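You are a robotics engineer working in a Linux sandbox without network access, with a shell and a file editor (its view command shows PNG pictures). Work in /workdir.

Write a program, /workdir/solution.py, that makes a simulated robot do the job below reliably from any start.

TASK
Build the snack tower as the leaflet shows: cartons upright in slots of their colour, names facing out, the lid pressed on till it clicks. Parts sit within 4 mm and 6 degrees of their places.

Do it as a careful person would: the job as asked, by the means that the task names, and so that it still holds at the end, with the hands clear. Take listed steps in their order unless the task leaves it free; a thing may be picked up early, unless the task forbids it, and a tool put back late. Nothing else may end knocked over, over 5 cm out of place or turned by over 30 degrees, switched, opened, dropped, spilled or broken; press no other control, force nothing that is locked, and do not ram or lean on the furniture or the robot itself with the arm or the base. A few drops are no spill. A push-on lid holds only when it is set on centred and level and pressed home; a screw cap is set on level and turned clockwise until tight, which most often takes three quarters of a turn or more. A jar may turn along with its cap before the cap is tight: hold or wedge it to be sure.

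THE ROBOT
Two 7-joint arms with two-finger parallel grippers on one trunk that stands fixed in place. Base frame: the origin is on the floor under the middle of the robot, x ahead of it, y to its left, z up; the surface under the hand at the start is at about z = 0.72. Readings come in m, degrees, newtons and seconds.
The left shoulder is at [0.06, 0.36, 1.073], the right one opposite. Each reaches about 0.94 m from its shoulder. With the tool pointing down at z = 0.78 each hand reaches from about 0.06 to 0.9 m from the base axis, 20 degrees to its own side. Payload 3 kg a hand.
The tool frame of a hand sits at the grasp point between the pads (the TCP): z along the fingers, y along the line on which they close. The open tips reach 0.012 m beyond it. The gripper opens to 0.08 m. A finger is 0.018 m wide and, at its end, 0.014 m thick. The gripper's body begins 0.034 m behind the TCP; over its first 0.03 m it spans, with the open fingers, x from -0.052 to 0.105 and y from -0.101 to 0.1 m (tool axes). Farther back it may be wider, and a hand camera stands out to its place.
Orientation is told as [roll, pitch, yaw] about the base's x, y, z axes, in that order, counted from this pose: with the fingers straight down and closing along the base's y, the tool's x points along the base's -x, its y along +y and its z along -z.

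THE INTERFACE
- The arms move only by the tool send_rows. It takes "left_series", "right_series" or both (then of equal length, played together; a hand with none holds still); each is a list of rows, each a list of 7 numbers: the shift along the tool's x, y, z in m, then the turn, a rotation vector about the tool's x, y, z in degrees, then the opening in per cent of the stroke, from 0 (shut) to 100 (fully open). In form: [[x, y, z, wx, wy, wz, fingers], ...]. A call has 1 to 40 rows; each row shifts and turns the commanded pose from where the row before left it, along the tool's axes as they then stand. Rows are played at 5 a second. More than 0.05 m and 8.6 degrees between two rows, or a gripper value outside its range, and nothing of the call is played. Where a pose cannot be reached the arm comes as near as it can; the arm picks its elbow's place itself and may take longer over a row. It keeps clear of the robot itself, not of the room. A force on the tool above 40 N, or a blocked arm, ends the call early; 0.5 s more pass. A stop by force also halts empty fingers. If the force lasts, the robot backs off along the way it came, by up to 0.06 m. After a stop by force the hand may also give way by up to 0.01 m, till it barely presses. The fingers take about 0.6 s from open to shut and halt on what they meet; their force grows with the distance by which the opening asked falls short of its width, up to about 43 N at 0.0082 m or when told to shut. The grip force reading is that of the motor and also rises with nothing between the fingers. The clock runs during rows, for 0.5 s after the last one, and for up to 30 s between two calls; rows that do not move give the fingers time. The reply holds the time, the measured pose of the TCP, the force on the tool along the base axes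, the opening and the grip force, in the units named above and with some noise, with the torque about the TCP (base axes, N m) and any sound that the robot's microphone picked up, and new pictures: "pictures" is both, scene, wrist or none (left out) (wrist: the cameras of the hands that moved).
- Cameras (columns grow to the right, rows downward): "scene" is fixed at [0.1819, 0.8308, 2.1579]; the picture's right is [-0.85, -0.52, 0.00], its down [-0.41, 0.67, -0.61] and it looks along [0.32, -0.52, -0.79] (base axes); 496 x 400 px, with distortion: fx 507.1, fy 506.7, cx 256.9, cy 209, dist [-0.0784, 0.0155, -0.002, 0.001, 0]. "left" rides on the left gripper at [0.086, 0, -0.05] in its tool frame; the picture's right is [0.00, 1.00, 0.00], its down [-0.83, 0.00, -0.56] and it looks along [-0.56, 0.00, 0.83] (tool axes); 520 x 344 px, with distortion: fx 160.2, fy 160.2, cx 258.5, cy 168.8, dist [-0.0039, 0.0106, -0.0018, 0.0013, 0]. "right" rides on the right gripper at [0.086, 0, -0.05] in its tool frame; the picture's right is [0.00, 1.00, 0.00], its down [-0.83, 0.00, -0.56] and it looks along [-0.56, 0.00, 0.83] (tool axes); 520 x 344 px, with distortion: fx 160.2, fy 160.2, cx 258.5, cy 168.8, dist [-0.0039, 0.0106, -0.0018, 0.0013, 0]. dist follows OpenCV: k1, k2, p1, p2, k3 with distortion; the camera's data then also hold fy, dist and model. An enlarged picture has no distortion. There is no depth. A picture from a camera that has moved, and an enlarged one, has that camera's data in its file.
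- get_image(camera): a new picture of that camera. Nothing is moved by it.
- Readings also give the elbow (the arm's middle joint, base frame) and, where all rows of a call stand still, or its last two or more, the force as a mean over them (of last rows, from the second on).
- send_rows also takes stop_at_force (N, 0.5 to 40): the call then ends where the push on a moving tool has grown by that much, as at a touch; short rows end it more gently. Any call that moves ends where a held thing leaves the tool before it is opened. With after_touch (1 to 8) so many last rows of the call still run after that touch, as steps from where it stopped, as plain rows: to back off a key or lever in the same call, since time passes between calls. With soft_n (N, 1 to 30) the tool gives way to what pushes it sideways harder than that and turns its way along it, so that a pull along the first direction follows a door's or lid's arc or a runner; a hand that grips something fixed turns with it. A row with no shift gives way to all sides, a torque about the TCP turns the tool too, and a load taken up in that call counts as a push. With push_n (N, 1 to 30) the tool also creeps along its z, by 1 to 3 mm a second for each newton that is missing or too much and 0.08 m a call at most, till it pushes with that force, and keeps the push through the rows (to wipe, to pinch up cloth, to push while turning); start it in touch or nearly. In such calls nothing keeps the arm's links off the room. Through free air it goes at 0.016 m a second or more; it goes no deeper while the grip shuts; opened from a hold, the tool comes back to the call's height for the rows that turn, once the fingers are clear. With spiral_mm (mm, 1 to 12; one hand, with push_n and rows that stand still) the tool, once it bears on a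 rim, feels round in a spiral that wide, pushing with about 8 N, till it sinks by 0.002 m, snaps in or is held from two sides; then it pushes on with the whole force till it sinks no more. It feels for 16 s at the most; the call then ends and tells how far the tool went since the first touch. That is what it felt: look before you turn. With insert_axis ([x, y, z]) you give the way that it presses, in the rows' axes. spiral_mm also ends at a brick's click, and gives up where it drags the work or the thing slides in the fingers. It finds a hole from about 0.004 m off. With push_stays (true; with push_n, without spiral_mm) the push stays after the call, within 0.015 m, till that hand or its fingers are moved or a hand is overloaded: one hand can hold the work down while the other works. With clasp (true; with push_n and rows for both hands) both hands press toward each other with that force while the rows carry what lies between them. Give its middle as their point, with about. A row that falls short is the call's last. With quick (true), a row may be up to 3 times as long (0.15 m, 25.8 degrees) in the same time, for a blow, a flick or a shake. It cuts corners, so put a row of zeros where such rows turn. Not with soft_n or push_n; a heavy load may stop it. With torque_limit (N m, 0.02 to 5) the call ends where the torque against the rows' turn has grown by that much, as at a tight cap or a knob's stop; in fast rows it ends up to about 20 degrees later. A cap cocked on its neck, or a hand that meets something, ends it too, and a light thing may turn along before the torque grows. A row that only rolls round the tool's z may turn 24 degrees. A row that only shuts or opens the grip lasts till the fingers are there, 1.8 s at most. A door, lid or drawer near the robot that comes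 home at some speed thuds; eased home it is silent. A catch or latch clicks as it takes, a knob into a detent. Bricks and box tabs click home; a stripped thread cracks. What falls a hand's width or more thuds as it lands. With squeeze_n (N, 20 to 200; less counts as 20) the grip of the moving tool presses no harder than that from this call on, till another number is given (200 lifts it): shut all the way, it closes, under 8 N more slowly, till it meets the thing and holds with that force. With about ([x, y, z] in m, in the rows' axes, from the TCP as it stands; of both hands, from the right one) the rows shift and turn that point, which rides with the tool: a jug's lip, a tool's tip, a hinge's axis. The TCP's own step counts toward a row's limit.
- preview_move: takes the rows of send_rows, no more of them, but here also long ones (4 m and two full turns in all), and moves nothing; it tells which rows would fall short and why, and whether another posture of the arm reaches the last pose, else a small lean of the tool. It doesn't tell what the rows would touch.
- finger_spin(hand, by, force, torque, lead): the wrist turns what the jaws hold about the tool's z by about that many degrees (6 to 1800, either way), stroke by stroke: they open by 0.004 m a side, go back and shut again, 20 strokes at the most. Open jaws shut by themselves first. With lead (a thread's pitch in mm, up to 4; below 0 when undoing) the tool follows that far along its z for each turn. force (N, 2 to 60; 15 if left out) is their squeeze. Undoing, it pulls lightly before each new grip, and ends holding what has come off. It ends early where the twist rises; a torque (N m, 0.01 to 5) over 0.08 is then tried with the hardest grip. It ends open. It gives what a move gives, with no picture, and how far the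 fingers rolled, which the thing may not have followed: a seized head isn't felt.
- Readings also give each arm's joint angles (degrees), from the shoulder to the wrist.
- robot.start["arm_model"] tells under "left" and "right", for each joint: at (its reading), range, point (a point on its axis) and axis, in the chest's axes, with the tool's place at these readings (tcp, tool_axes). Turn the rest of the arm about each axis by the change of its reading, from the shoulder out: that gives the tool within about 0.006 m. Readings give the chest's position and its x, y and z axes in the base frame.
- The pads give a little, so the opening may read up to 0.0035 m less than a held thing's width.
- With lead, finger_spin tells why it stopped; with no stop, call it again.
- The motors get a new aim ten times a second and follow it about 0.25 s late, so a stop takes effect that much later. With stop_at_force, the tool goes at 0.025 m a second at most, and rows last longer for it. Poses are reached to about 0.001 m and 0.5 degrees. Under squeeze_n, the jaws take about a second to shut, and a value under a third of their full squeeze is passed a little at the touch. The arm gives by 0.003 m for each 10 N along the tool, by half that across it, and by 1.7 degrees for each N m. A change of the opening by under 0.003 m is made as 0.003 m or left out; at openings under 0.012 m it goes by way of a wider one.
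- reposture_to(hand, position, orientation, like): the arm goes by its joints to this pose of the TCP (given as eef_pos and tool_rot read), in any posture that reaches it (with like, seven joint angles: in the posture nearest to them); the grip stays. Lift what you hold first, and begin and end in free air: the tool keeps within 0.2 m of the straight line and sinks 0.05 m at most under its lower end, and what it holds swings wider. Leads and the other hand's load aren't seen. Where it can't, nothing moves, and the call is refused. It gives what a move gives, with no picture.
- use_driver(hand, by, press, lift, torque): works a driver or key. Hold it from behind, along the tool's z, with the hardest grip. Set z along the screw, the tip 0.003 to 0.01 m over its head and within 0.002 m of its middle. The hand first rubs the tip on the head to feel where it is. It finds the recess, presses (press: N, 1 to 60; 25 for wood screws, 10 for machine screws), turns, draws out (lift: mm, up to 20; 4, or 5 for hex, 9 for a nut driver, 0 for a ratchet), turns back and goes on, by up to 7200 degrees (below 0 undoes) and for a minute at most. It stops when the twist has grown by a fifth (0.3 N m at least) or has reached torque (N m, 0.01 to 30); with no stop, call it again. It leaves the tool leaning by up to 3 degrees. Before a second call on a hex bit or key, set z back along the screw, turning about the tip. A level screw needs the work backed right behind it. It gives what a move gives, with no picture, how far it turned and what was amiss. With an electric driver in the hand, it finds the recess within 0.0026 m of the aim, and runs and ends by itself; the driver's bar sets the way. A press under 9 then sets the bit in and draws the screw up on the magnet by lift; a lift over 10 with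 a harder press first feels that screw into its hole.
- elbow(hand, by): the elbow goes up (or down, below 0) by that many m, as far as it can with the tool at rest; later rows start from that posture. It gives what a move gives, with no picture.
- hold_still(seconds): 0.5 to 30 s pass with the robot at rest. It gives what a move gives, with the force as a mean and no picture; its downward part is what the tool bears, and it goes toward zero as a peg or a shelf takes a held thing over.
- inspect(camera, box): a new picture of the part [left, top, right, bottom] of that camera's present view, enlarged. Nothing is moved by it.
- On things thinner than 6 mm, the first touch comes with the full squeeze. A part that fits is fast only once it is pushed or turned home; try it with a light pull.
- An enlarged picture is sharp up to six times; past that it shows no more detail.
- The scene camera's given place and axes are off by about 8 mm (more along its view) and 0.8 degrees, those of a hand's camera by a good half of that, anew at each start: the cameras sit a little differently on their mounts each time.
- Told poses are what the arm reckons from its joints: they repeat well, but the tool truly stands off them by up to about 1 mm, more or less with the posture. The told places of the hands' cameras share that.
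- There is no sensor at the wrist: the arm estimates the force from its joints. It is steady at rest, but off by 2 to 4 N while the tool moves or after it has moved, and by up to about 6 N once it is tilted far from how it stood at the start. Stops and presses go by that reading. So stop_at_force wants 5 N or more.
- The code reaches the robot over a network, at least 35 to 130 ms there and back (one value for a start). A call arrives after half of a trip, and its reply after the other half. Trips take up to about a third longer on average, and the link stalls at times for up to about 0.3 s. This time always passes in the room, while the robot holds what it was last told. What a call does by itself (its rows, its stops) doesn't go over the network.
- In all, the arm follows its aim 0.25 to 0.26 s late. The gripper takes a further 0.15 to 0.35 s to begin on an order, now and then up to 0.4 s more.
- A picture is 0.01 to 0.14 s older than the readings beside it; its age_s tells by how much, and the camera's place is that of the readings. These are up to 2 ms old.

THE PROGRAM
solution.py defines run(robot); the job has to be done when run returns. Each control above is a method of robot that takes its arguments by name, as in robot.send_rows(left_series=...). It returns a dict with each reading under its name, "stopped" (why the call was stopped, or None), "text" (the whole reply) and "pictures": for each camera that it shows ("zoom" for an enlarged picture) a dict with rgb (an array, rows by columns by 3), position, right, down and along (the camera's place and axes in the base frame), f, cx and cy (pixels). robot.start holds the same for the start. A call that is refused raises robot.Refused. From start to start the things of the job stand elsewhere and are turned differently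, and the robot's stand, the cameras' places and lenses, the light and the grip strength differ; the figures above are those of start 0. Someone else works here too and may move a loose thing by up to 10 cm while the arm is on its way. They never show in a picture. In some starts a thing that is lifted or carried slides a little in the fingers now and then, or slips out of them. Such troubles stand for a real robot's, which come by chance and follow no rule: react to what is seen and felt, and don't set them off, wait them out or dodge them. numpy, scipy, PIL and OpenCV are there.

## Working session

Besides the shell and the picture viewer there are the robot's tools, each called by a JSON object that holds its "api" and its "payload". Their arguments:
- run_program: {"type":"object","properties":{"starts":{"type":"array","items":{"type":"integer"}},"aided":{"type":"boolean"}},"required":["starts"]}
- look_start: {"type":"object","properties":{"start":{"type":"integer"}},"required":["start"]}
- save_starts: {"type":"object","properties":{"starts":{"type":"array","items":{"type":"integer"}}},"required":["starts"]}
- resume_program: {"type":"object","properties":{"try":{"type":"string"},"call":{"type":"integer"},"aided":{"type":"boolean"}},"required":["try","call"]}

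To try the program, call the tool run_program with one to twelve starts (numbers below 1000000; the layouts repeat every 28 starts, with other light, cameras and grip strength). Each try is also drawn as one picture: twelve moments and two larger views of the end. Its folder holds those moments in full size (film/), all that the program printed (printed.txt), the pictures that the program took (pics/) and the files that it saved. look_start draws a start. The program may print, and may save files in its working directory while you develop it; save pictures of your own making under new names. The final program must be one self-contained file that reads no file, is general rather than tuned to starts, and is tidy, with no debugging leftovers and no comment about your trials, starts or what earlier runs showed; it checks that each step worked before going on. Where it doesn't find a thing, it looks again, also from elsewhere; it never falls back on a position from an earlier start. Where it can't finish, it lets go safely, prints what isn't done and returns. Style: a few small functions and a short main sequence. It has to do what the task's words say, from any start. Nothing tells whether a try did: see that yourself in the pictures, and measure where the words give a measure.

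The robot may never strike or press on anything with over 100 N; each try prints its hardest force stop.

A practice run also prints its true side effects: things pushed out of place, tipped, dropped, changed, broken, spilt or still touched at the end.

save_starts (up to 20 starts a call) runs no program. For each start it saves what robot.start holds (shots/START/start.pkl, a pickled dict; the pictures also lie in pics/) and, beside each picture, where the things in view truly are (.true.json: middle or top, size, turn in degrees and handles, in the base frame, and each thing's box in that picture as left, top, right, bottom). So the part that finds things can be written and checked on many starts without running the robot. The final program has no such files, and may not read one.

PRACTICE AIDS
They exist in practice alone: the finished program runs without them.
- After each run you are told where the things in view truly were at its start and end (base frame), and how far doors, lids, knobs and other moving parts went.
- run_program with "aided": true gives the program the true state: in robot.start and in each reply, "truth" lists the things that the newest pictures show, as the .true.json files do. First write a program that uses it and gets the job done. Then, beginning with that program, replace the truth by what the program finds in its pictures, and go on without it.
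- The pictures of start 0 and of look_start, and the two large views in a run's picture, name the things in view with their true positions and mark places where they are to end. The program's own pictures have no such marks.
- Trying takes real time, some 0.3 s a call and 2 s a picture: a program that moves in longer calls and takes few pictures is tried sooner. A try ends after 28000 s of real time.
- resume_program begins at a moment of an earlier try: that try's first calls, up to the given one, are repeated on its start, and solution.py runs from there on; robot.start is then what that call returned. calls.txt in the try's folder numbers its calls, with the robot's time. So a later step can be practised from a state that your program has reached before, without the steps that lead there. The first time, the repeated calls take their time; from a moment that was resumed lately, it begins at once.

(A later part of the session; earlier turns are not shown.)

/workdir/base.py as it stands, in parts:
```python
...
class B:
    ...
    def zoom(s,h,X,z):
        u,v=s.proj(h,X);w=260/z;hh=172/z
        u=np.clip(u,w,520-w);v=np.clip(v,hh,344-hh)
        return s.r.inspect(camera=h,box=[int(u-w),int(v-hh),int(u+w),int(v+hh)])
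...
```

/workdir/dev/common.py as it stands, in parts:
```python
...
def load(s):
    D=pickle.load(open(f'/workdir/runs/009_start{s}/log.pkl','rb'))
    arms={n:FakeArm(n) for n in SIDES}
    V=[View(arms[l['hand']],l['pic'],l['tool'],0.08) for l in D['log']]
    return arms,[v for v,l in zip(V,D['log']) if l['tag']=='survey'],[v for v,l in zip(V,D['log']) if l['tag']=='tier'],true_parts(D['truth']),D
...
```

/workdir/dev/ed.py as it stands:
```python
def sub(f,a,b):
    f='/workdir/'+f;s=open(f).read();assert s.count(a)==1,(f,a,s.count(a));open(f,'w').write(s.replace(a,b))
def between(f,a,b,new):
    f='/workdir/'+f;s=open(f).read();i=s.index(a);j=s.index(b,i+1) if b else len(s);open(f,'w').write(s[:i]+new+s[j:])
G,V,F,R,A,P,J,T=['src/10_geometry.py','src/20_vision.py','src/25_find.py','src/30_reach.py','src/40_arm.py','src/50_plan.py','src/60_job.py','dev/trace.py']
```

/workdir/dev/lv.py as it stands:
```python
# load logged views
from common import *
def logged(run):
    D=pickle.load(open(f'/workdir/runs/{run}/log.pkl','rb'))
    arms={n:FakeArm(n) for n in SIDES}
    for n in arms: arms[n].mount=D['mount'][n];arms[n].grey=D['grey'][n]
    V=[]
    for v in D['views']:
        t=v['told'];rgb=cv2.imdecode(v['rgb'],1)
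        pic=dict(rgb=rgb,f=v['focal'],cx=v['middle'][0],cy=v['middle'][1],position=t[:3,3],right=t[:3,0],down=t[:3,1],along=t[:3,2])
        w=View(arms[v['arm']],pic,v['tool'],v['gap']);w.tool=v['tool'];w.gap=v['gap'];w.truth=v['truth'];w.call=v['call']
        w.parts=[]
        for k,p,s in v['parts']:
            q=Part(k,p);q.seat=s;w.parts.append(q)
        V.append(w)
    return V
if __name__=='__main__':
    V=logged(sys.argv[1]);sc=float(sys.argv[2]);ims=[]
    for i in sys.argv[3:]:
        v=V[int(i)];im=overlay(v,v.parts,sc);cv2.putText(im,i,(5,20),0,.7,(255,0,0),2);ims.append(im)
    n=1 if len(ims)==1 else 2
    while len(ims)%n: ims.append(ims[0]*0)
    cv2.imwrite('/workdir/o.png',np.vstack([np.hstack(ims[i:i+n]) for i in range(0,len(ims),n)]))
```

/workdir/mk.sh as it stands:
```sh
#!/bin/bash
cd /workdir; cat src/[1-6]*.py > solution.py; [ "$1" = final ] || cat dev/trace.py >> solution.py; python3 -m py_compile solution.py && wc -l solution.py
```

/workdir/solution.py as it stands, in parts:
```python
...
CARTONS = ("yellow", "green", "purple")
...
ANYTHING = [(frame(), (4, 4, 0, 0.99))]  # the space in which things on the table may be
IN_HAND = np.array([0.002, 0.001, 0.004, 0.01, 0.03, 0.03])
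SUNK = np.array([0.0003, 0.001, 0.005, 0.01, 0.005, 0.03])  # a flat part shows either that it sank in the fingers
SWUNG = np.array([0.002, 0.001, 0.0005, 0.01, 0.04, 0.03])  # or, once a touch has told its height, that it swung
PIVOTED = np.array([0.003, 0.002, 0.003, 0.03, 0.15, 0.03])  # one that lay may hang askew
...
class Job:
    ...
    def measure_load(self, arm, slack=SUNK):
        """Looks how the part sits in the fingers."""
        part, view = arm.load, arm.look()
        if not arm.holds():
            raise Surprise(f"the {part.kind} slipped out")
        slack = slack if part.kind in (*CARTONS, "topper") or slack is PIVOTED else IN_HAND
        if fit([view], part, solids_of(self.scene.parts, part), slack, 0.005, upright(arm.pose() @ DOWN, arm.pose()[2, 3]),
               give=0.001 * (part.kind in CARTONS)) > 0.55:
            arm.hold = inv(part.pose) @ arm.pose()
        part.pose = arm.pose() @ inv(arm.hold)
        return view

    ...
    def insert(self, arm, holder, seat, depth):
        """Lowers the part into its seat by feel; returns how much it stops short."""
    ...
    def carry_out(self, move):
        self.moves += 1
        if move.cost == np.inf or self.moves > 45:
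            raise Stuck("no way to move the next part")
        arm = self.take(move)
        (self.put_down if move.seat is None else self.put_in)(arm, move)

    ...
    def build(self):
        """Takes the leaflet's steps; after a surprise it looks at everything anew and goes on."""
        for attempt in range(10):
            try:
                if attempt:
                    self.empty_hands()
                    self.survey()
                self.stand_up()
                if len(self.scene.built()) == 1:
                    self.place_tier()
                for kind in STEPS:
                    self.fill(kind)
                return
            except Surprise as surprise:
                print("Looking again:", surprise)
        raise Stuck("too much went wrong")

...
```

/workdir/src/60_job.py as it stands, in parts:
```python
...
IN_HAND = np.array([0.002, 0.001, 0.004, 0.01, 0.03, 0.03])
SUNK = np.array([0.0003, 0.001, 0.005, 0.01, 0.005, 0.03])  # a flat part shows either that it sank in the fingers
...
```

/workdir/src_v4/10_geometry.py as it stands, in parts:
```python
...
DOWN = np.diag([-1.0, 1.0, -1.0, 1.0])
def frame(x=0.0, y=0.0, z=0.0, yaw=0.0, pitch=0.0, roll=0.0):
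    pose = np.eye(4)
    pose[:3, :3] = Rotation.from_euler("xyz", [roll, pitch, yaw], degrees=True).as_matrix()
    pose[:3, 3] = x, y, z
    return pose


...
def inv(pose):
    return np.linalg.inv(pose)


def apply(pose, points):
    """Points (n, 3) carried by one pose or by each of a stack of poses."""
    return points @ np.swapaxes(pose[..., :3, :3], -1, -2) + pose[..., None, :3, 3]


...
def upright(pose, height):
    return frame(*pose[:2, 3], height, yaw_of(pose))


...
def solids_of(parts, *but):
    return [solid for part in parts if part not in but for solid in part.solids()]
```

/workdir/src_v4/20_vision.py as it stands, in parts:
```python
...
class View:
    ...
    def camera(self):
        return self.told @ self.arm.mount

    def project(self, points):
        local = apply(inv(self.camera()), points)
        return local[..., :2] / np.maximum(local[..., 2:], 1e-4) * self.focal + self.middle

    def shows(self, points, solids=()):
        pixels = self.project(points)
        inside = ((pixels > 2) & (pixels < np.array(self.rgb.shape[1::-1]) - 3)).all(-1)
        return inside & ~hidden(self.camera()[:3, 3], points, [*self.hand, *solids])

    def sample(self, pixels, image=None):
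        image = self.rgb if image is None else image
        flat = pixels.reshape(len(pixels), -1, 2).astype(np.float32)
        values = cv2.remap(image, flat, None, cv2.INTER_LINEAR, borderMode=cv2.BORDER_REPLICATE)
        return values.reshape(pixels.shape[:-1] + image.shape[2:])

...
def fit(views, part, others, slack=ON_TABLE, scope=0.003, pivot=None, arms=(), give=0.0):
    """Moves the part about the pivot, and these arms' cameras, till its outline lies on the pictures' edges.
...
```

```bash
cd /workdir/dev && cat > t_col.py <<'EOF'
from lv import *
import glob,re
S={'hand':IN_HAND,'sunk':SUNK,'mid':np.array([0.001,0.001,0.004,0.01,0.005,0.03]),'mid2':np.array([0.0006,0.001,0.004,0.005,0.005,0.03])}
E={k:[] for k in ['none',*S]}
for r in sorted(glob.glob('/workdir/runs/03[1-7]_*/log.txt')):
    run=r.split('/')[-2];L=open(r).read().split('\n');idx=[];p=0
    for i,l in enumerate(L):
        if ' take ' in l: p='take column' in l and 'None' not in l
        if p and 'fit measure_load column' in l:
            idx.append(int(L[i-1].split()[2]));p=0
    if not idx: continue
    V=logged(run)
    for i in idx:
        v=V[i]
        if not v.truth: continue
        t=[t for t in v.truth if t['name'].startswith('gold')]
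        if not t: continue
        col=[p for p in v.parts if p.kind=='column'][0];ax=upright(v.tool@DOWN,v.tool[2,3])
        line_=run
        for k in E:
            q=copy(col)
            if k!='none': fit([v],q,solids_of(v.parts,col),S[k],0.005,ax)
            e=(apply(q.pose,np.array([[0,0,0.]]))[0]-(np.array(t[0]['centre'])-[0,0,.0515]))@ax[:3,:3]*1000
            E[k].append(e);line_+=' %s %s'%(k,e.round(1))
        if abs(E['hand'][-1][0])>1.5: print(line_)
for k in E: print(k,len(E[k]),np.mean(E[k],0).round(2),np.sqrt(np.mean(np.square(E[k]),0)).round(2),abs(np.array(E[k])).max(0).round(1))
EOF
OMP_NUM_THREADS=1 python3 t_col.py
```

```text
Traceback (most recent call last):
  File "/workdir/dev/t_col.py", line 3, in <module>
    S={'hand':IN_HAND,'sunk':SUNK,'mid':np.array([0.001,0.001,0.004,0.01,0.005,0.03]),'mid2':np.array([0.0006,0.001,0.004,0.005,0.005,0.03])}
              ^^^^^^^
NameError: name 'IN_HAND' is not defined
```

```bash
cd /workdir/dev && cat common.py | head -30
```

```text
import pickle,glob,sys,time
for f in sorted(glob.glob('/workdir/src/[1-5]*.py')): exec(compile(open(f).read(),f,'exec'))
KIND={'large':'large tier','yellow':'yellow','green':'green','gold':'column','small':'small tier','purple':'purple','round':'lid','pink':'topper'}
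STARTS=[1,2,3,5,6,7,8,9,10,11,12,13]
class FakeArm:
    def __init__(s,n): s.name=n;s.mount=np.eye(4);s.side=SIDES[n];s.grey=np.ones(3)
def true_parts(T):
    P=[]
    for t in T:
        k=KIND.get(t['name'].split()[0])
        if not k: continue
        p=frame(*t['centre'][:2],t['centre'][2]-t['size'][2]/2 if t['centre'][2]>0.775 else TABLE,t['yaw'])
        if k=='large tier': p=p@frame(y=0.009)
        P.append(Part(k,p))
    return P
def load(s):
    D=pickle.load(open(f'/workdir/runs/009_start{s}/log.pkl','rb'))
    arms={n:FakeArm(n) for n in SIDES}
    V=[View(arms[l['hand']],l['pic'],l['tool'],0.08) for l in D['log']]
    return arms,[v for v,l in zip(V,D['log']) if l['tag']=='survey'],[v for v,l in zip(V,D['log']) if l['tag']=='tier'],true_parts(D['truth']),D
def overlay(view,parts,scale=2,others=None):
    im=cv2.resize(view.rgb[...,::-1].astype(np.uint8),None,fx=scale,fy=scale,interpolation=cv2.INTER_CUBIC)
    for p in parts:
        if p.kind=='leaflet': continue
        S=apply(p.pose,outline(p,(inv(p.pose)@view.camera())[:3,3])[0][:,0])
        S=S[view.shows(S,solids_of(parts) if others is None else others+p.solids())]
        for u in view.project(S): cv2.circle(im,tuple(np.round((u+.5)*scale-.5).astype(int)),1,(0,0,255),-1)
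    return im
COL={'yellow':(0,200,255),'green':(0,140,0),'purple':(200,60,160),'column':(0,120,180),'topper':(150,100,255),'rack':(0,0,255)}
def draw(parts,scale=620,label=''):
```

```bash
cd /workdir/dev && sed -i '1a exec(open("/workdir/src/60_job.py").read())' t_col.py && OMP_NUM_THREADS=1 python3 t_col.py
```

```text
031_start57 none [ 1.7  0.4 -0.1] hand [2.2 0.1 0.5] sunk [1.9 0.2 0.4] mid [2.  0.1 0.4] mid2 [2.  0.1 0.4]
033_start88 none [1.3 0.3 0.1] hand [1.8 0.5 0.5] sunk [1.5 0.6 0.3] mid [1.3 0.6 0.4] mid2 [1.4 0.4 0.3]
034_start84 none [0.5 0.6 0.2] hand [ 1.7  1.1 -0. ] sunk [ 0.8  1.  -0.1] mid [ 1.1  1.  -0.1] mid2 [ 1.   1.1 -0.1]
036_start14 none [ 1.1  0.3 -1. ] hand [1.5 0.1 0.1] sunk [1.4 0.1 0.1] mid [1.4 0.1 0.1] mid2 [1.4 0.3 0.1]
037_start43 none [ 0.9 -0.5  1.2] hand [ 2.9 -0.6  0. ] sunk [ 1.6 -0.2  0.3] mid [ 2.6 -0.6 -0.2] mid2 [ 2.2 -0.6 -0.1]
none 28 [0.77 0.21 0.15] [0.98 0.71 0.55] [1.7 2.  1.2]
hand 28 [1.12 0.21 0.49] [1.27 0.81 0.59] [2.9 2.4 1.4]
sunk 28 [0.92 0.21 0.39] [1.03 0.81 0.53] [1.9 2.5 1.4]
mid 28 [0.98 0.2  0.37] [1.11 0.8  0.52] [2.6 2.4 1.1]
mid2 28 [0.98 0.23 0.37] [1.08 0.86 0.51] [2.2 2.6 1.2]
```

```bash
cd /workdir && cat > /tmp/e.py <<'EOF'
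import sys; sys.path.insert(0,'dev')
from ed import *
sub(J,"IN_HAND = np.array([0.002, 0.001, 0.004, 0.01, 0.03, 0.03])","IN_HAND = np.array([0.002, 0.001, 0.004, 0.01, 0.06, 0.03])  # how far a round part may have moved in the fingers")
sub(J,"# a flat part shows either that it sank in the fingers","# a box or the topper shows either that it sank")
sub(J,'slack = slack if part.kind in (*CARTONS, "topper") or slack is PIVOTED else IN_HAND','slack = IN_HAND if part.kind in ("small tier", "lid") else slack')
sub(J,"for attempt in range(10):","for attempt in range(15):")
sub(J,"self.moves > 45","self.moves > 50")
EOF
python3 /tmp/e.py && ./mk.sh final && cp -r src src_v5 && grep -nE "open\(|pickle|import os|_log|TODO|start [0-9]|trial|debug" solution.py; python3 -m pyflakes solution.py 2>/dev/null; awk 'length>130' solution.py
```

```text
1429 solution.py
1143:        trial = copy(part)
1144:        return match(views, trial, solids_of(self.scene.parts, part), slack, scope), trial.pose
```

{"api": "run_program", "payload": {"starts": [21,22,23,24,25,26,27]}}

```text
start 21: the program ran to its end; ended at 995 s after 497 calls; force stops 0; side effects: none; picture: runs/038_start21/film.png
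truly, at the start (base frame, m): large round tier middle [0.796, -0.07, 0.731], turned -90.0 degrees; yellow wafer carton middle [0.597, 0.003, 0.764], turned -164.0 degrees; green cracker carton middle [0.646, 0.182, 0.764], turned 167.0 degrees; yellow wafer carton middle [0.801, 0.086, 0.764], turned 24.0 degrees; green cracker carton middle [0.569, 0.14, 0.764], turned 75.0 degrees; yellow wafer carton middle [0.742, 0.15, 0.764], turned 120.0 degrees; green cracker carton middle [0.563, -0.116, 0.764], turned 124.0 degrees; gold square column middle [0.597, 0.071, 0.771], turned 138.0 degrees; small round tier middle [0.824, -0.269, 0.762], turned -22.0 degrees; purple sweet carton middle [0.718, -0.34, 0.755], turned 96.0 degrees; purple sweet carton middle [0.632, -0.372, 0.755], turned 137.0 degrees; purple sweet carton middle [0.564, -0.293, 0.755], turned 42.0 degrees; purple sweet carton middle [0.593, -0.179, 0.755], turned -103.0 degrees; pink thank-you topper middle [0.676, -0.346, 0.78], turned -90.0 degrees; round lid with gold knob middle [0.675, -0.22, 0.738], turned -90.0 degrees; banknote on a skewer middle [0.652, -0.5, 0.849], turned -90.0 degrees
truly, at the end (base frame, m): large round tier middle [0.738, -0.07, 0.731], turned -90.0 degrees; yellow wafer carton middle [0.78, -0.125, 0.77], turned 30.0 degrees; green cracker carton middle [0.714, -0.014, 0.77], turned -147.0 degrees; yellow wafer carton middle [0.683, -0.07, 0.77], turned -90.0 degrees; green cracker carton middle [0.714, -0.127, 0.77], turned -30.0 degrees; yellow wafer carton middle [0.779, -0.014, 0.77], turned 151.0 degrees; green cracker carton middle [0.812, -0.07, 0.77], turned 91.0 degrees; gold square column middle [0.747, -0.07, 0.777], turned 0.0 degrees; small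 round tier middle [0.747, -0.07, 0.858], turned 179.0 degrees; purple sweet carton middle [0.786, -0.071, 0.857], turned 90.0 degrees; purple sweet carton middle [0.709, -0.069, 0.857], turned -91.0 degrees; purple sweet carton middle [0.747, -0.109, 0.857], turned -1.0 degrees; purple sweet carton middle [0.748, -0.031, 0.857], turned 179.0 degrees; pink thank-you topper middle [0.748, -0.071, 0.96], turned -91.0 degrees; round lid with gold knob middle [0.747, -0.07, 0.912], turned 173.0 degrees; banknote on a skewer middle [0.592, -0.545, 0.849], turned -90.0 degrees
Looking again: stopped in row 4 (left hand): the held thing left the tool; the commanded pose is now the measured one
Looking again: the green did not go in
Looking again: stopped in row 9 (right hand): the held thing left the tool; the commanded pose is now the measured one
Looking again: the green is not where it was
The tower is built.

start 22: the program ran to its end; ended at 570 s after 294 calls; force stops 0; side effects: none; picture: runs/038_start22/film.png
truly, at the start (base frame, m): large round tier middle [0.696, 0.03, 0.731], turned -90.0 degrees; yellow wafer carton middle [0.47, -0.061, 0.764], turned 114.0 degrees; green cracker carton middle [0.498, 0.153, 0.764], turned 75.0 degrees; yellow wafer carton middle [0.684, 0.171, 0.764], turned 170.0 degrees; green cracker carton middle [0.532, 0.008, 0.764], turned -31.0 degrees; yellow wafer carton middle [0.683, 0.282, 0.764], turned -114.0 degrees; green cracker carton middle [0.435, 0.076, 0.764], turned -65.0 degrees; gold square column middle [0.538, 0.216, 0.771], turned 84.0 degrees; small round tier middle [0.725, -0.238, 0.762], turned -95.0 degrees; purple sweet carton middle [0.455, -0.219, 0.755], turned 153.0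 degrees; purple sweet carton middle [0.712, -0.14, 0.755], turned -16.0 degrees; purple sweet carton middle [0.555, 0.071, 0.755], turned -119.0 degrees; purple sweet carton middle [0.459, -0.282, 0.755], turned -71.0 degrees; pink thank-you topper middle [0.576, -0.246, 0.78], turned -90.0 degrees; round lid with gold knob middle [0.575, -0.12, 0.738], turned -90.0 degrees; banknote on a skewer middle [0.552, -0.4, 0.849], turned -90.0 degrees
truly, at the end (base frame, m): large round tier middle [0.696, 0.03, 0.731], turned -90.0 degrees; yellow wafer carton middle [0.738, -0.027, 0.77], turned 30.0 degrees; green cracker carton middle [0.672, -0.027, 0.77], turned -29.0 degrees; yellow wafer carton middle [0.737, 0.087, 0.77], turned 149.0 degrees; green cracker carton middle [0.771, 0.03, 0.77], turned 90.0 degrees; yellow wafer carton middle [0.64, 0.031, 0.77], turned -90.0 degrees; green cracker carton middle [0.672, 0.086, 0.77], turned -150.0 degrees; gold square column middle [0.705, 0.03, 0.777], turned 90.0 degrees; small round tier middle [0.705, 0.03, 0.858], turned 90.0 degrees; purple sweet carton middle [0.705, 0.069, 0.857], turned 180.0 degrees; purple sweet carton middle [0.666, 0.03, 0.857], turned -90.0 degrees; purple sweet carton middle [0.744, 0.03, 0.857], turned 90.0 degrees; purple sweet carton middle [0.705, -0.009, 0.857], turned 0.0 degrees; pink thank-you topper middle [0.705, 0.03, 0.96], turned -89.0 degrees; round lid with gold knob middle [0.705, 0.029, 0.912], turned 178.0 degrees; banknote on a skewer middle [0.492, -0.445, 0.849], turned -90.0 degrees
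The tower is built.

start 23: the program ran to its end; ended at 867 s after 430 calls; force stops 0; side effects: none; picture: runs/038_start23/film.png
truly, at the start (base frame, m): large round tier middle [0.795, 0.05, 0.731], turned -90.0 degrees; yellow wafer carton middle [0.744, 0.186, 0.764], turned 179.0 degrees; green cracker carton middle [0.788, 0.231, 0.764], turned -174.0 degrees; yellow wafer carton middle [0.589, 0.037, 0.764], turned 141.0 degrees; green cracker carton middle [0.766, 0.292, 0.764], turned 148.0 degrees; yellow wafer carton middle [0.673, 0.187, 0.764], turned -40.0 degrees; green cracker carton middle [0.575, 0.29, 0.764], turned 79.0 degrees; gold square column middle [0.685, 0.254, 0.771], turned -175.0 degrees; small round tier middle [0.821, -0.181, 0.762], turned -82.0 degrees; purple sweet carton middle [0.65, 0.037, 0.755], turned 93.0 degrees; purple sweet carton middle [0.597, -0.322, 0.755], turned 170.0 degrees; purple sweet carton middle [0.845, -0.326, 0.755], turned -44.0 degrees; purple sweet carton middle [0.579, -0.031, 0.755], turned 177.0 degrees; pink thank-you topper middle [0.676, -0.245, 0.78], turned -90.0 degrees; round lid with gold knob middle [0.677, -0.121, 0.738], turned -92.0 degrees; banknote on a skewer middle [0.652, -0.4, 0.849], turned -90.0 degrees
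truly, at the end (base frame, m): large round tier middle [0.767, 0.054, 0.731], turned -127.0 degrees; yellow wafer carton middle [0.722, 0.088, 0.77], turned -127.0 degrees; green cracker carton middle [0.714, 0.025, 0.77], turned -68.0 degrees; yellow wafer carton middle [0.834, 0.075, 0.77], turned 113.0 degrees; green cracker carton middle [0.782, 0.115, 0.77], turned 172.0 degrees; yellow wafer carton middle [0.767, -0.015, 0.77], turned -7.0 degrees; green cracker carton middle [0.826, 0.009, 0.77], turned 51.0 degrees; gold square column middle [0.774, 0.049, 0.777], turned -37.0 degrees; small round tier middle [0.774, 0.049, 0.858], turned -36.0 degrees; purple sweet carton middle [0.751, 0.018, 0.857], turned -36.0 degrees; purple sweet carton middle [0.742, 0.072, 0.857], turned -126.0 degrees; purple sweet carton middle [0.805, 0.026, 0.857], turned 54.0 degrees; purple sweet carton middle [0.797, 0.08, 0.857], turned 144.0 degrees; pink thank-you topper middle [0.626, -0.204, 0.722], turned -174.0 degrees; round lid with gold knob middle [0.773, 0.049, 0.912], turned -89.0 degrees; banknote on a skewer middle [0.592, -0.445, 0.849], turned -90.0 degrees
Looking again: stopped in row 4 (right hand): the held thing left the tool; the commanded pose is now the measured one
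Looking again: the small tier is not where it was
Looking again: stopped in row 4 (right hand): the held thing left the tool; the commanded pose is now the measured one
Stopped: not found: topper
Not in place: topper

start 24: the program ran to its end; ended at 823 s after 390 calls; force stops 0; side effects: none; picture: runs/038_start24/film.png
truly, at the start (base frame, m): large round tier middle [0.731, 0.057, 0.731], turned -88.0 degrees; yellow wafer carton middle [0.847, 0.196, 0.764], turned 140.0 degrees; green cracker carton middle [0.567, 0.008, 0.764], turned 79.0 degrees; yellow wafer carton middle [0.604, 0.25, 0.764], turned 21.0 degrees; green cracker carton middle [0.538, 0.203, 0.764], turned 95.0 degrees; yellow wafer carton middle [0.68, 0.287, 0.764], turned -56.0 degrees; green cracker carton middle [0.762, 0.253, 0.764], turned 110.0 degrees; gold square column middle [0.788, 0.325, 0.771], turned -156.0 degrees; small round tier middle [0.725, -0.261, 0.762], turned -8.0 degrees; purple sweet carton middle [0.791, -0.079, 0.755], turned -169.0 degrees; purple sweet carton middle [0.557, -0.191, 0.755], turned 28.0 degrees; purple sweet carton middle [0.546, 0.077, 0.755], turned 104.0 degrees; purple sweet carton middle [0.526, -0.337, 0.755], turned -26.0 degrees; pink thank-you topper middle [0.626, -0.245, 0.78], turned -90.0 degrees; round lid with gold knob middle [0.552, -0.102, 0.738], turned -93.0 degrees; banknote on a skewer middle [0.602, -0.4, 0.849], turned -90.0 degrees
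truly, at the end (base frame, m): large round tier middle [0.731, 0.056, 0.731], turned -88.0 degrees; yellow wafer carton middle [0.775, 0.002, 0.77], turned 32.0 degrees; green cracker carton middle [0.705, 0.113, 0.77], turned -148.0 degrees; yellow wafer carton middle [0.676, 0.055, 0.77], turned -87.0 degrees; green cracker carton middle [0.709, -0.002, 0.77], turned -28.0 degrees; yellow wafer carton middle [0.771, 0.114, 0.77], turned 152.0 degrees; green cracker carton middle [0.806, 0.059, 0.77], turned 91.0 degrees; gold square column middle [0.74, 0.057, 0.777], turned 92.0 degrees; small round tier middle [0.74, 0.056, 0.858], turned 90.0 degrees; purple sweet carton middle [0.701, 0.057, 0.857], turned -90.0 degrees; purple sweet carton middle [0.779, 0.056, 0.857], turned 90.0 degrees; purple sweet carton middle [0.74, 0.017, 0.857], turned 0.0 degrees; purple sweet carton middle [0.741, 0.096, 0.857], turned -180.0 degrees; pink thank-you topper middle [0.739, 0.056, 0.96], turned -91.0 degrees; round lid with gold knob middle [0.74, 0.056, 0.912], turned -142.0 degrees; banknote on a skewer middle [0.542, -0.445, 0.849], turned -90.0 degrees
Looking again: stopped in row 5 (left hand): the held thing left the tool; the commanded pose is now the measured one
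Looking again: stopped in row 4 (right hand): the held thing left the tool; the commanded pose is now the measured one
The tower is built.

start 25: the program ran to its end; ended at 837 s after 407 calls; force stops 0; side effects: none; picture: runs/038_start25/film.png
truly, at the start (base frame, m): large round tier middle [0.675, 0.038, 0.731], turned -86.0 degrees; yellow wafer carton middle [0.725, 0.273, 0.764], turned -12.0 degrees; green cracker carton middle [0.511, 0.193, 0.764], turned 73.0 degrees; yellow wafer carton middle [0.676, 0.19, 0.764], turned -31.0 degrees; green cracker carton middle [0.51, 0.273, 0.764], turned -167.0 degrees; yellow wafer carton middle [0.429, 0.256, 0.764], turned -80.0 degrees; green cracker carton middle [0.596, 0.204, 0.764], turned 115.0 degrees; gold square column middle [0.477, 0.0, 0.771], turned 20.0 degrees; small round tier middle [0.664, -0.286, 0.762], turned -4.0 degrees; purple sweet carton middle [0.522, 0.12, 0.755], turned -26.0 degrees; purple sweet carton middle [0.497, 0.064, 0.755], turned -73.0 degrees; purple sweet carton middle [0.549, -0.319, 0.755], turned -34.0 degrees; purple sweet carton middle [0.466, -0.275, 0.755], turned -152.0 degrees; pink thank-you topper middle [0.576, -0.245, 0.78], turned -90.0 degrees; round lid with gold knob middle [0.524, -0.135, 0.738], turned -84.0 degrees; banknote on a skewer middle [0.672, -0.4, 0.849], turned -90.0 degrees
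truly, at the end (base frame, m): large round tier middle [0.675, 0.039, 0.731], turned -86.0 degrees; yellow wafer carton middle [0.719, -0.014, 0.77], turned 34.0 degrees; green cracker carton middle [0.654, -0.02, 0.77], turned -26.0 degrees; yellow wafer carton middle [0.712, 0.098, 0.77], turned 154.0 degrees; green cracker carton middle [0.749, 0.044, 0.77], turned 94.0 degrees; yellow wafer carton middle [0.618, 0.035, 0.77], turned -88.0 degrees; green cracker carton middle [0.647, 0.094, 0.77], turned -146.0 degrees; gold square column middle [0.684, 0.039, 0.777], turned 4.0 degrees; small round tier middle [0.684, 0.038, 0.858], turned -86.0 degrees; purple sweet carton middle [0.645, 0.035, 0.857], turned -86.0 degrees; purple sweet carton middle [0.687, -0.001, 0.857], turned 4.0 degrees; purple sweet carton middle [0.722, 0.041, 0.857], turned 95.0 degrees; pink thank-you topper middle [0.683, 0.039, 0.96], turned -85.0 degrees; round lid with gold knob middle [0.684, 0.038, 0.912], turned -128.0 degrees; banknote on a skewer middle [0.492, -0.445, 0.849], turned -90.0 degrees; banknote on a skewer middle [0.552, -0.4, 0.849], turned -90.0 degrees
Looking again: stopped in row 12 (left hand): the held thing left the tool; the commanded pose is now the measured one
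Looking again: the green slipped out
The tower is built.

start 26: the program ran to its end; ended at 561 s after 288 calls; force stops 0; side effects: none; picture: runs/038_start26/film.png
truly, at the start (base frame, m): large round tier middle [0.767, 0.038, 0.731], turned -88.0 degrees; yellow wafer carton middle [0.588, 0.229, 0.764], turned -23.0 degrees; green cracker carton middle [0.75, 0.28, 0.764], turned -52.0 degrees; yellow wafer carton middle [0.505, 0.301, 0.764], turned -57.0 degrees; green cracker carton middle [0.546, 0.054, 0.764], turned 169.0 degrees; yellow wafer carton middle [0.612, 0.318, 0.764], turned -20.0 degrees; green cracker carton middle [0.495, 0.143, 0.764], turned -60.0 degrees; gold square column middle [0.684, 0.18, 0.771], turned -42.0 degrees; small round tier middle [0.765, -0.267, 0.762], turned 168.0 degrees; purple sweet carton middle [0.628, -0.001, 0.755], turned 87.0 degrees; purple sweet carton middle [0.54, -0.128, 0.755], turned -118.0 degrees; purple sweet carton middle [0.549, -0.229, 0.755], turned 121.0 degrees; purple sweet carton middle [0.525, -0.299, 0.755], turned 159.0 degrees; pink thank-you topper middle [0.626, -0.245, 0.78], turned -90.0 degrees; round lid with gold knob middle [0.625, -0.12, 0.738], turned -90.0 degrees; banknote on a skewer middle [0.602, -0.4, 0.849], turned -90.0 degrees
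truly, at the end (base frame, m): large round tier middle [0.738, 0.077, 0.731], turned -87.0 degrees; yellow wafer carton middle [0.682, 0.075, 0.77], turned -87.0 degrees; green cracker carton middle [0.717, 0.019, 0.77], turned -27.0 degrees; yellow wafer carton middle [0.781, 0.023, 0.77], turned 33.0 degrees; green cracker carton middle [0.711, 0.132, 0.77], turned -147.0 degrees; yellow wafer carton middle [0.776, 0.135, 0.77], turned 152.0 degrees; green cracker carton middle [0.811, 0.08, 0.77], turned 92.0 degrees; gold square column middle [0.746, 0.077, 0.777], turned -178.0 degrees; small round tier middle [0.747, 0.077, 0.858], turned -88.0 degrees; purple sweet carton middle [0.786, 0.078, 0.857], turned 92.0 degrees; purple sweet carton middle [0.748, 0.038, 0.857], turned 2.0 degrees; purple sweet carton middle [0.745, 0.116, 0.857], turned -178.0 degrees; purple sweet carton middle [0.708, 0.076, 0.857], turned -88.0 degrees; pink thank-you topper middle [0.747, 0.076, 0.96], turned -87.0 degrees; round lid with gold knob middle [0.747, 0.077, 0.912], turned -179.0 degrees; banknote on a skewer middle [0.542, -0.445, 0.849], turned -90.0 degrees
The tower is built.

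start 27: the program ran to its end; ended at 805 s after 406 calls; force stops 0; side effects: none; picture: runs/038_start27/film.png
truly, at the start (base frame, m): large round tier middle [0.808, -0.109, 0.731], turned -94.0 degrees; yellow wafer carton middle [0.551, -0.277, 0.764], turned -65.0 degrees; green cracker carton middle [0.606, 0.144, 0.764], turned -20.0 degrees; yellow wafer carton middle [0.852, 0.041, 0.764], turned -142.0 degrees; green cracker carton middle [0.625, -0.176, 0.764], turned -40.0 degrees; yellow wafer carton middle [0.544, -0.187, 0.764], turned -140.0 degrees; green cracker carton middle [0.761, 0.136, 0.764], turned 62.0 degrees; gold square column middle [0.671, 0.096, 0.771], turned 76.0 degrees; small round tier middle [0.823, -0.373, 0.762], turned -108.0 degrees; purple sweet carton middle [0.829, 0.111, 0.755], turned -81.0 degrees; purple sweet carton middle [0.585, -0.38, 0.755], turned -111.0 degrees; purple sweet carton middle [0.724, 0.03, 0.755], turned 67.0 degrees; purple sweet carton middle [0.571, -0.508, 0.755], turned 75.0 degrees; pink thank-you topper middle [0.676, -0.395, 0.78], turned -90.0 degrees; round lid with gold knob middle [0.675, -0.27, 0.738], turned -90.0 degrees; banknote on a skewer middle [0.652, -0.55, 0.849], turned -90.0 degrees
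truly, at the end (base frame, m): large round tier middle [0.819, -0.203, 0.731], turned -126.0 degrees; yellow wafer carton middle [0.82, -0.273, 0.77], turned -6.0 degrees; green cracker carton middle [0.766, -0.234, 0.77], turned -66.0 degrees; yellow wafer carton middle [0.885, -0.181, 0.77], turned 113.0 degrees; green cracker carton middle [0.833, -0.143, 0.77], turned 174.0 degrees; yellow wafer carton middle [0.774, -0.169, 0.77], turned -125.0 degrees; green cracker carton middle [0.878, -0.246, 0.77], turned 54.0 degrees; gold square column middle [0.826, -0.208, 0.777], turned -126.0 degrees; small round tier middle [0.827, -0.208, 0.858], turned 54.0 degrees; purple sweet carton middle [0.849, -0.176, 0.857], turned 144.0 degrees; purple sweet carton middle [0.795, -0.186, 0.857], turned -126.0 degrees; purple sweet carton middle [0.804, -0.24, 0.857], turned -36.0 degrees; purple sweet carton middle [0.859, -0.231, 0.857], turned 54.0 degrees; pink thank-you topper middle [0.825, -0.208, 0.96], turned -128.0 degrees; round lid with gold knob middle [0.827, -0.208, 0.912], turned 6.0 degrees; banknote on a skewer middle [0.592, -0.595, 0.849], turned -90.0 degrees
Looking again: the large tier is not where it was
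Looking again: the yellow is not where it was
The tower is built.
```

```bash
cd /workdir && tail -42 runs/038_start23/calls.txt | cut -c1-200; ls runs/038_start23/pics | tail -60 | tr '\n' ' '; cat dev/pv.py
```

```text
389 772.6 s send_rows
390 772.6 s inspect
391 777.6 s send_rows
392 778.7 s elbow
393 779.6 s send_rows
394 779.7 s inspect
395 782.4 s send_rows
396 782.5 s inspect
397 788.9 s send_rows
398 791.6 s send_rows
399 791.7 s inspect
400 794.1 s send_rows
401 794.1 s inspect
402 798.9 s send_rows
403 800.6 s elbow
404 801.6 s send_rows
405 801.6 s inspect
406 804.0 s send_rows
407 804.1 s inspect
408 817.0 s send_rows
409 817.1 s inspect
410 819.4 s send_rows
411 819.5 s inspect
412 824.3 s send_rows
413 824.4 s inspect
414 826.7 s send_rows
415 826.8 s inspect
416 833.4 s send_rows
417 837.1 s send_rows
418 838.7 s elbow
419 839.6 s send_rows
420 839.7 s inspect
421 842.0 s send_rows
422 842.1 s inspect
423 847.1 s send_rows
424 848.4 s elbow
425 849.3 s send_rows
426 849.4 s inspect
427 851.8 s send_rows
428 851.8 s inspect
429 865.6 s send_rows
430 866.6 s send_rows
382_zoom.json 382_zoom.png 388_zoom.json 388_zoom.png 391_zoom.json 391_zoom.png 402_zoom.json 402_zoom.png 405_zoom.json 405_zoom.png 407_zoom.json 407_zoom.png 416_zoom.json 416_zoom.png 418_zoom.json 418_zoom.png 420_zoom.json 420_zoom.png 422_zoom.json 422_zoom.png 425_zoom.json 425_zoom.png 427_zoom.json 427_zoom.png 429_zoom.json 429_zoom.png 432_zoom.json 432_zoom.png 434_zoom.json 434_zoom.png 436_zoom.json 436_zoom.png 440_zoom.json 440_zoom.png 442_zoom.json 442_zoom.png 445_zoom.json 445_zoom.png 447_zoom.json 447_zoom.png 452_zoom.json 452_zoom.png 454_zoom.json 454_zoom.png 456_zoom.json 456_zoom.png 458_zoom.json 458_zoom.png 460_zoom.json 460_zoom.png 462_zoom.json 462_zoom.png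 467_zoom.json 467_zoom.png 469_zoom.json 469_zoom.png 474_zoom.json 474_zoom.png 476_zoom.json 476_zoom.png # views from the pictures that a try saved
from common import *
import json
def _cam(j):
    t=frame(*j['position']);t[:3,:3]=Rotation.from_matrix(np.column_stack([j[a] for a in('right','down','along')])).as_matrix();return t
CAM=frame(.086,0,-.05);CAM[:3,:3]=Rotation.from_matrix(np.column_stack([[0,1,0],[-.826,0,-.5635],[-.5635,0,.826]])).as_matrix()
def pictured(run,hands,gap=.08):
    arms={n[0]:FakeArm(n) for n in SIDES};V=[]
    for f,h in zip(sorted(glob.glob(f'/workdir/runs/{run}/pics/*zoom.png')),hands):
        j=json.load(open(f[:-3]+'json'));j['rgb']=cv2.imread(f)[...,::-1];tool=_cam(j)@inv(CAM)
        v=View(arms[h],j,tool,gap);v.tool=tool;v.file=f[-12:];V.append(v)
    return arms,V
```

View /workdir/runs/038_start23/film.png

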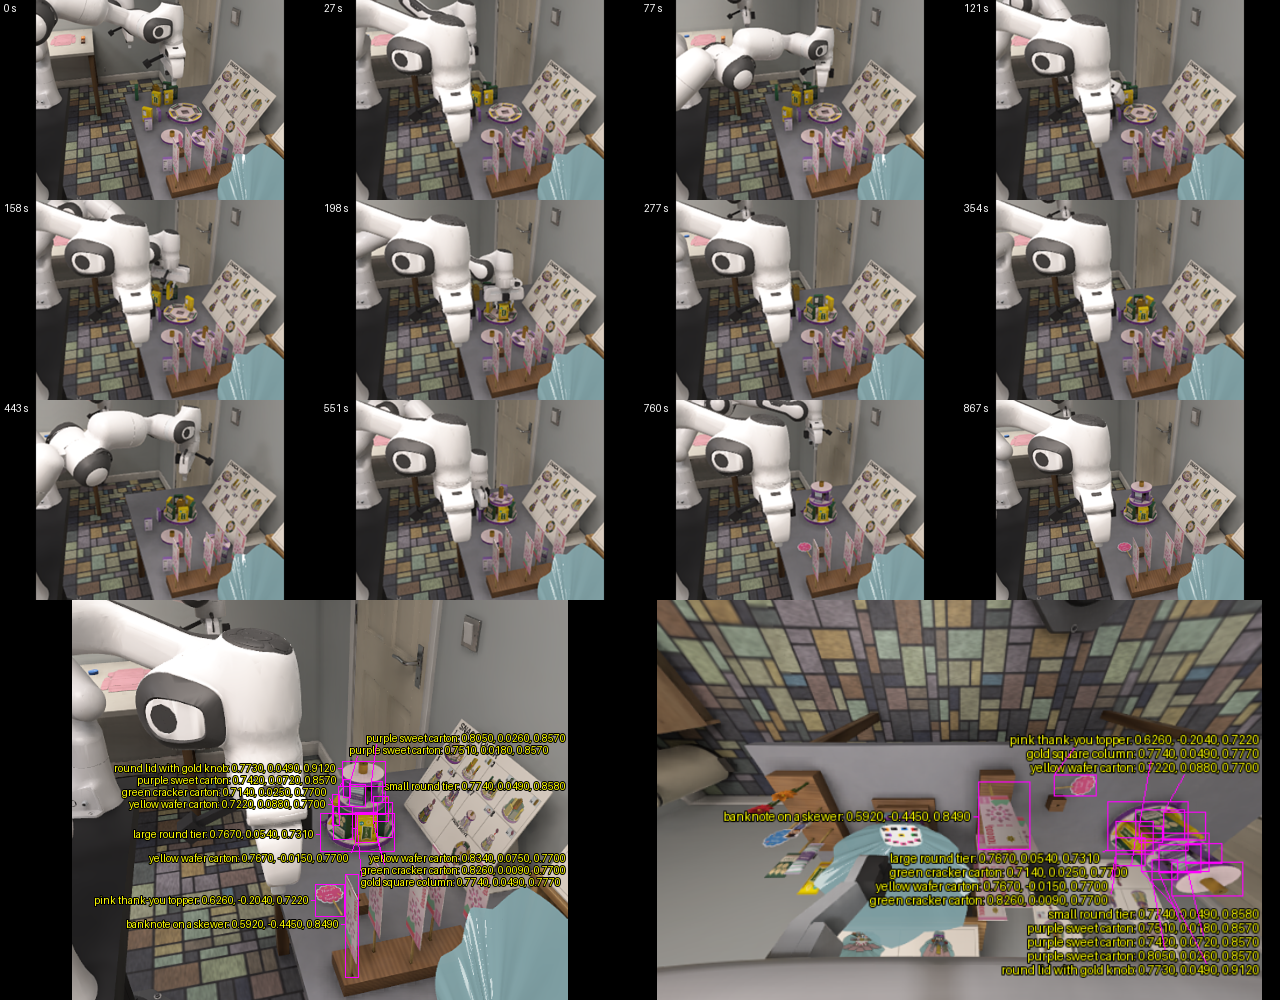

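```bash
cd /workdir && sed -n 345,372p runs/038_start23/calls.txt | tr '\n' ';'; python3 - <<'EOF'
import cv2,glob,numpy as np
F=sorted(glob.glob('runs/038_start23/pics/*zoom.png'))[-28:-16]
ims=[]
for f in F:
    im=cv2.imread(f);print(im.shape,end=' ');im=cv2.resize(im,(520,344));cv2.putText(im,f[-12:-9],(5,20),0,.7,(255,0,0),2);ims.append(im)
cv2.imwrite('o.png',np.vstack([np.hstack(ims[i:i+3]) for i in range(0,12,3)]))
EOF
grep -l "" runs/*/log.txt | while read f; do awk -v r=$f '/ take /{k=$3} /RAISED.*(left the tool|slipped)/{print k, $7}' $f; done | sort | uniq -c; grep -h " take " runs/0[23]*/log.txt | wc -l
```

```text
345 689.3 s send_rows;346 691.0 s send_rows;347 691.1 s inspect;348 692.3 s send_rows;349 693.9 s send_rows;350 694.8 s send_rows;351 695.8 s send_rows;352 696.7 s send_rows;353 697.7 s send_rows;354 698.6 s send_rows;355 700.2 s send_rows;356 702.0 s send_rows;357 702.7 s send_rows;358 702.8 s inspect;359 709.0 s send_rows;360 714.4 s send_rows;361 714.5 s inspect;362 716.4 s send_rows;363 716.5 s inspect;364 718.5 s send_rows;365 719.5 s send_rows;366 722.0 s send_rows;367 723.0 s send_rows;368 724.3 s send_rows;369 725.7 s send_rows;370 729.7 s send_rows;371 729.7 s inspect;372 732.2 s send_rows;(347, 520, 3) (347, 520, 3) (347, 520, 3) (347, 520, 3) (347, 520, 3) (347, 520, 3) (347, 520, 3) (347, 520, 3) (347, 520, 3) (347, 520, 3) (347, 520, 3) (347, 520, 3)       1 column 4
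      6 green 4
      1 lid 4
      4 purple 4
      1 purple 9
      1 small 19
      4 yellow 4
      1 yellow 5
      1 yellow 7
      1 yellow out
762
```

View /workdir/o.png

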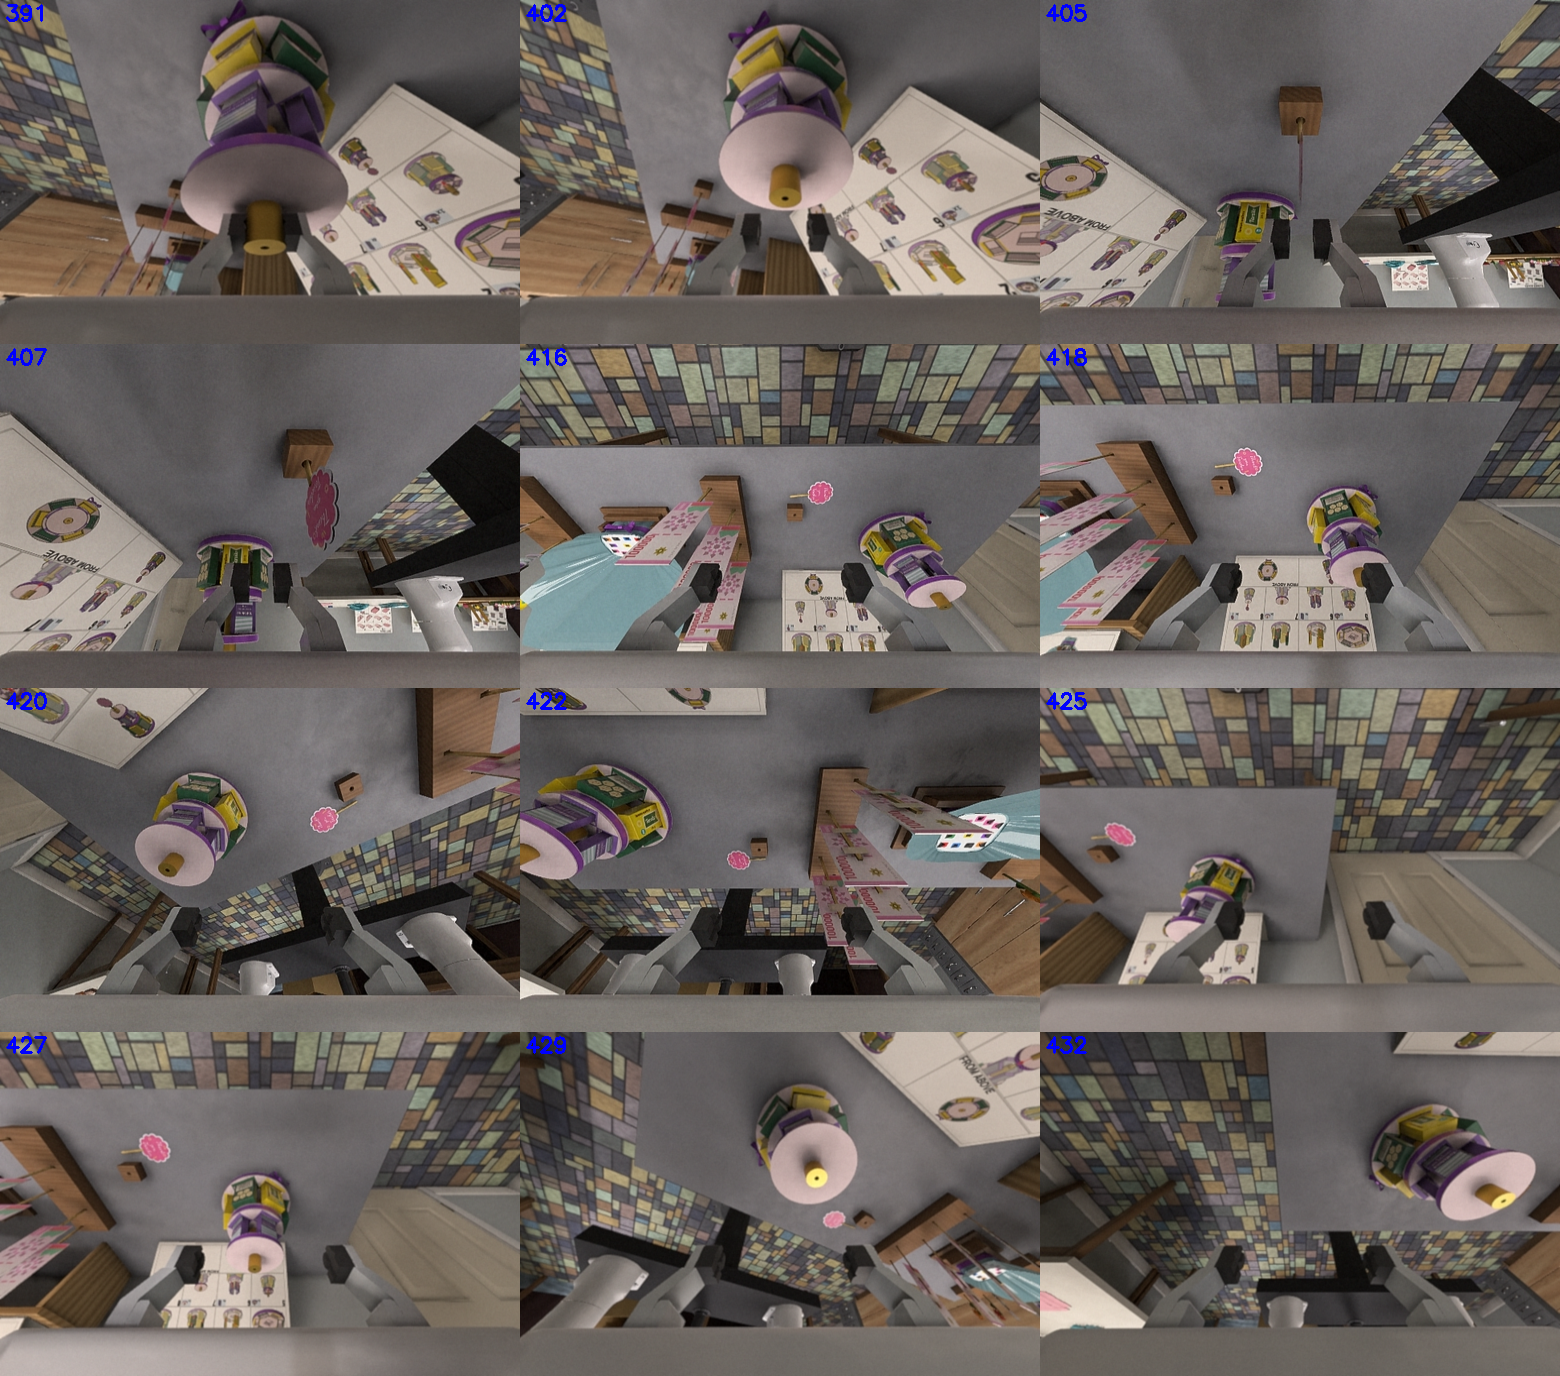

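```bash
cd /workdir/dev && cat > t_top.py <<'EOF'
from lv import *
rows=[]
for run in ('037_start44','037_start45','037_start47'):
    V=logged(run);best={}
    for i,v in enumerate(V):
        T=[p for p in v.parts if p.kind=='topper']
        if not T: continue
        p=T[0].pose;eye=(inv(p@frame(z=.078))@v.camera())[:3,3];s=np.sign(eye[1])
        g=np.stack(np.meshgrid(np.linspace(-.04,.04,260)*-s,[0],np.linspace(.115,.035,260),indexing='ij'),-1)[:,0].transpose(1,0,2)
        P=apply(p,g.reshape(-1,3));q=abs(eye[1])/np.linalg.norm(eye)**3*v.shows(P[::50]).mean()**4
        if q>best.get(s,(0,))[0]: best[s]=q,v.sample(v.project(P).reshape(260,260,2))
    rows.append(np.hstack([best[s][1] for s in(-1,1)]))
cv2.imwrite('../o.png',np.hstack(rows)[...,::-1])
EOF
OMP_NUM_THREADS=1 python3 t_top.py; cd ..; python3 - <<'EOF'
import json,glob
j=json.load(open(sorted(glob.glob('shots/*/pics/*scene.true.json'))[0]))
for t in (j if isinstance(j,list) else j.get('things',j)):
    if 'topper' in str(t): print(t)
EOF
```

```text
{'name': 'pink thank-you topper', 'centre': [0.676, -0.345, 0.78], 'size': [0.062, 0.005, 0.109], 'yaw': -90.0, 'tilt': 1, 'foot_top_z': [0.726, 0.835], 'box': [306, 152, 315, 171]}[ WARN:0@1.577] global loadsave.cpp:1063 imwrite_ Unsupported depth image for selected encoder is fallbacked to CV_8U.
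```

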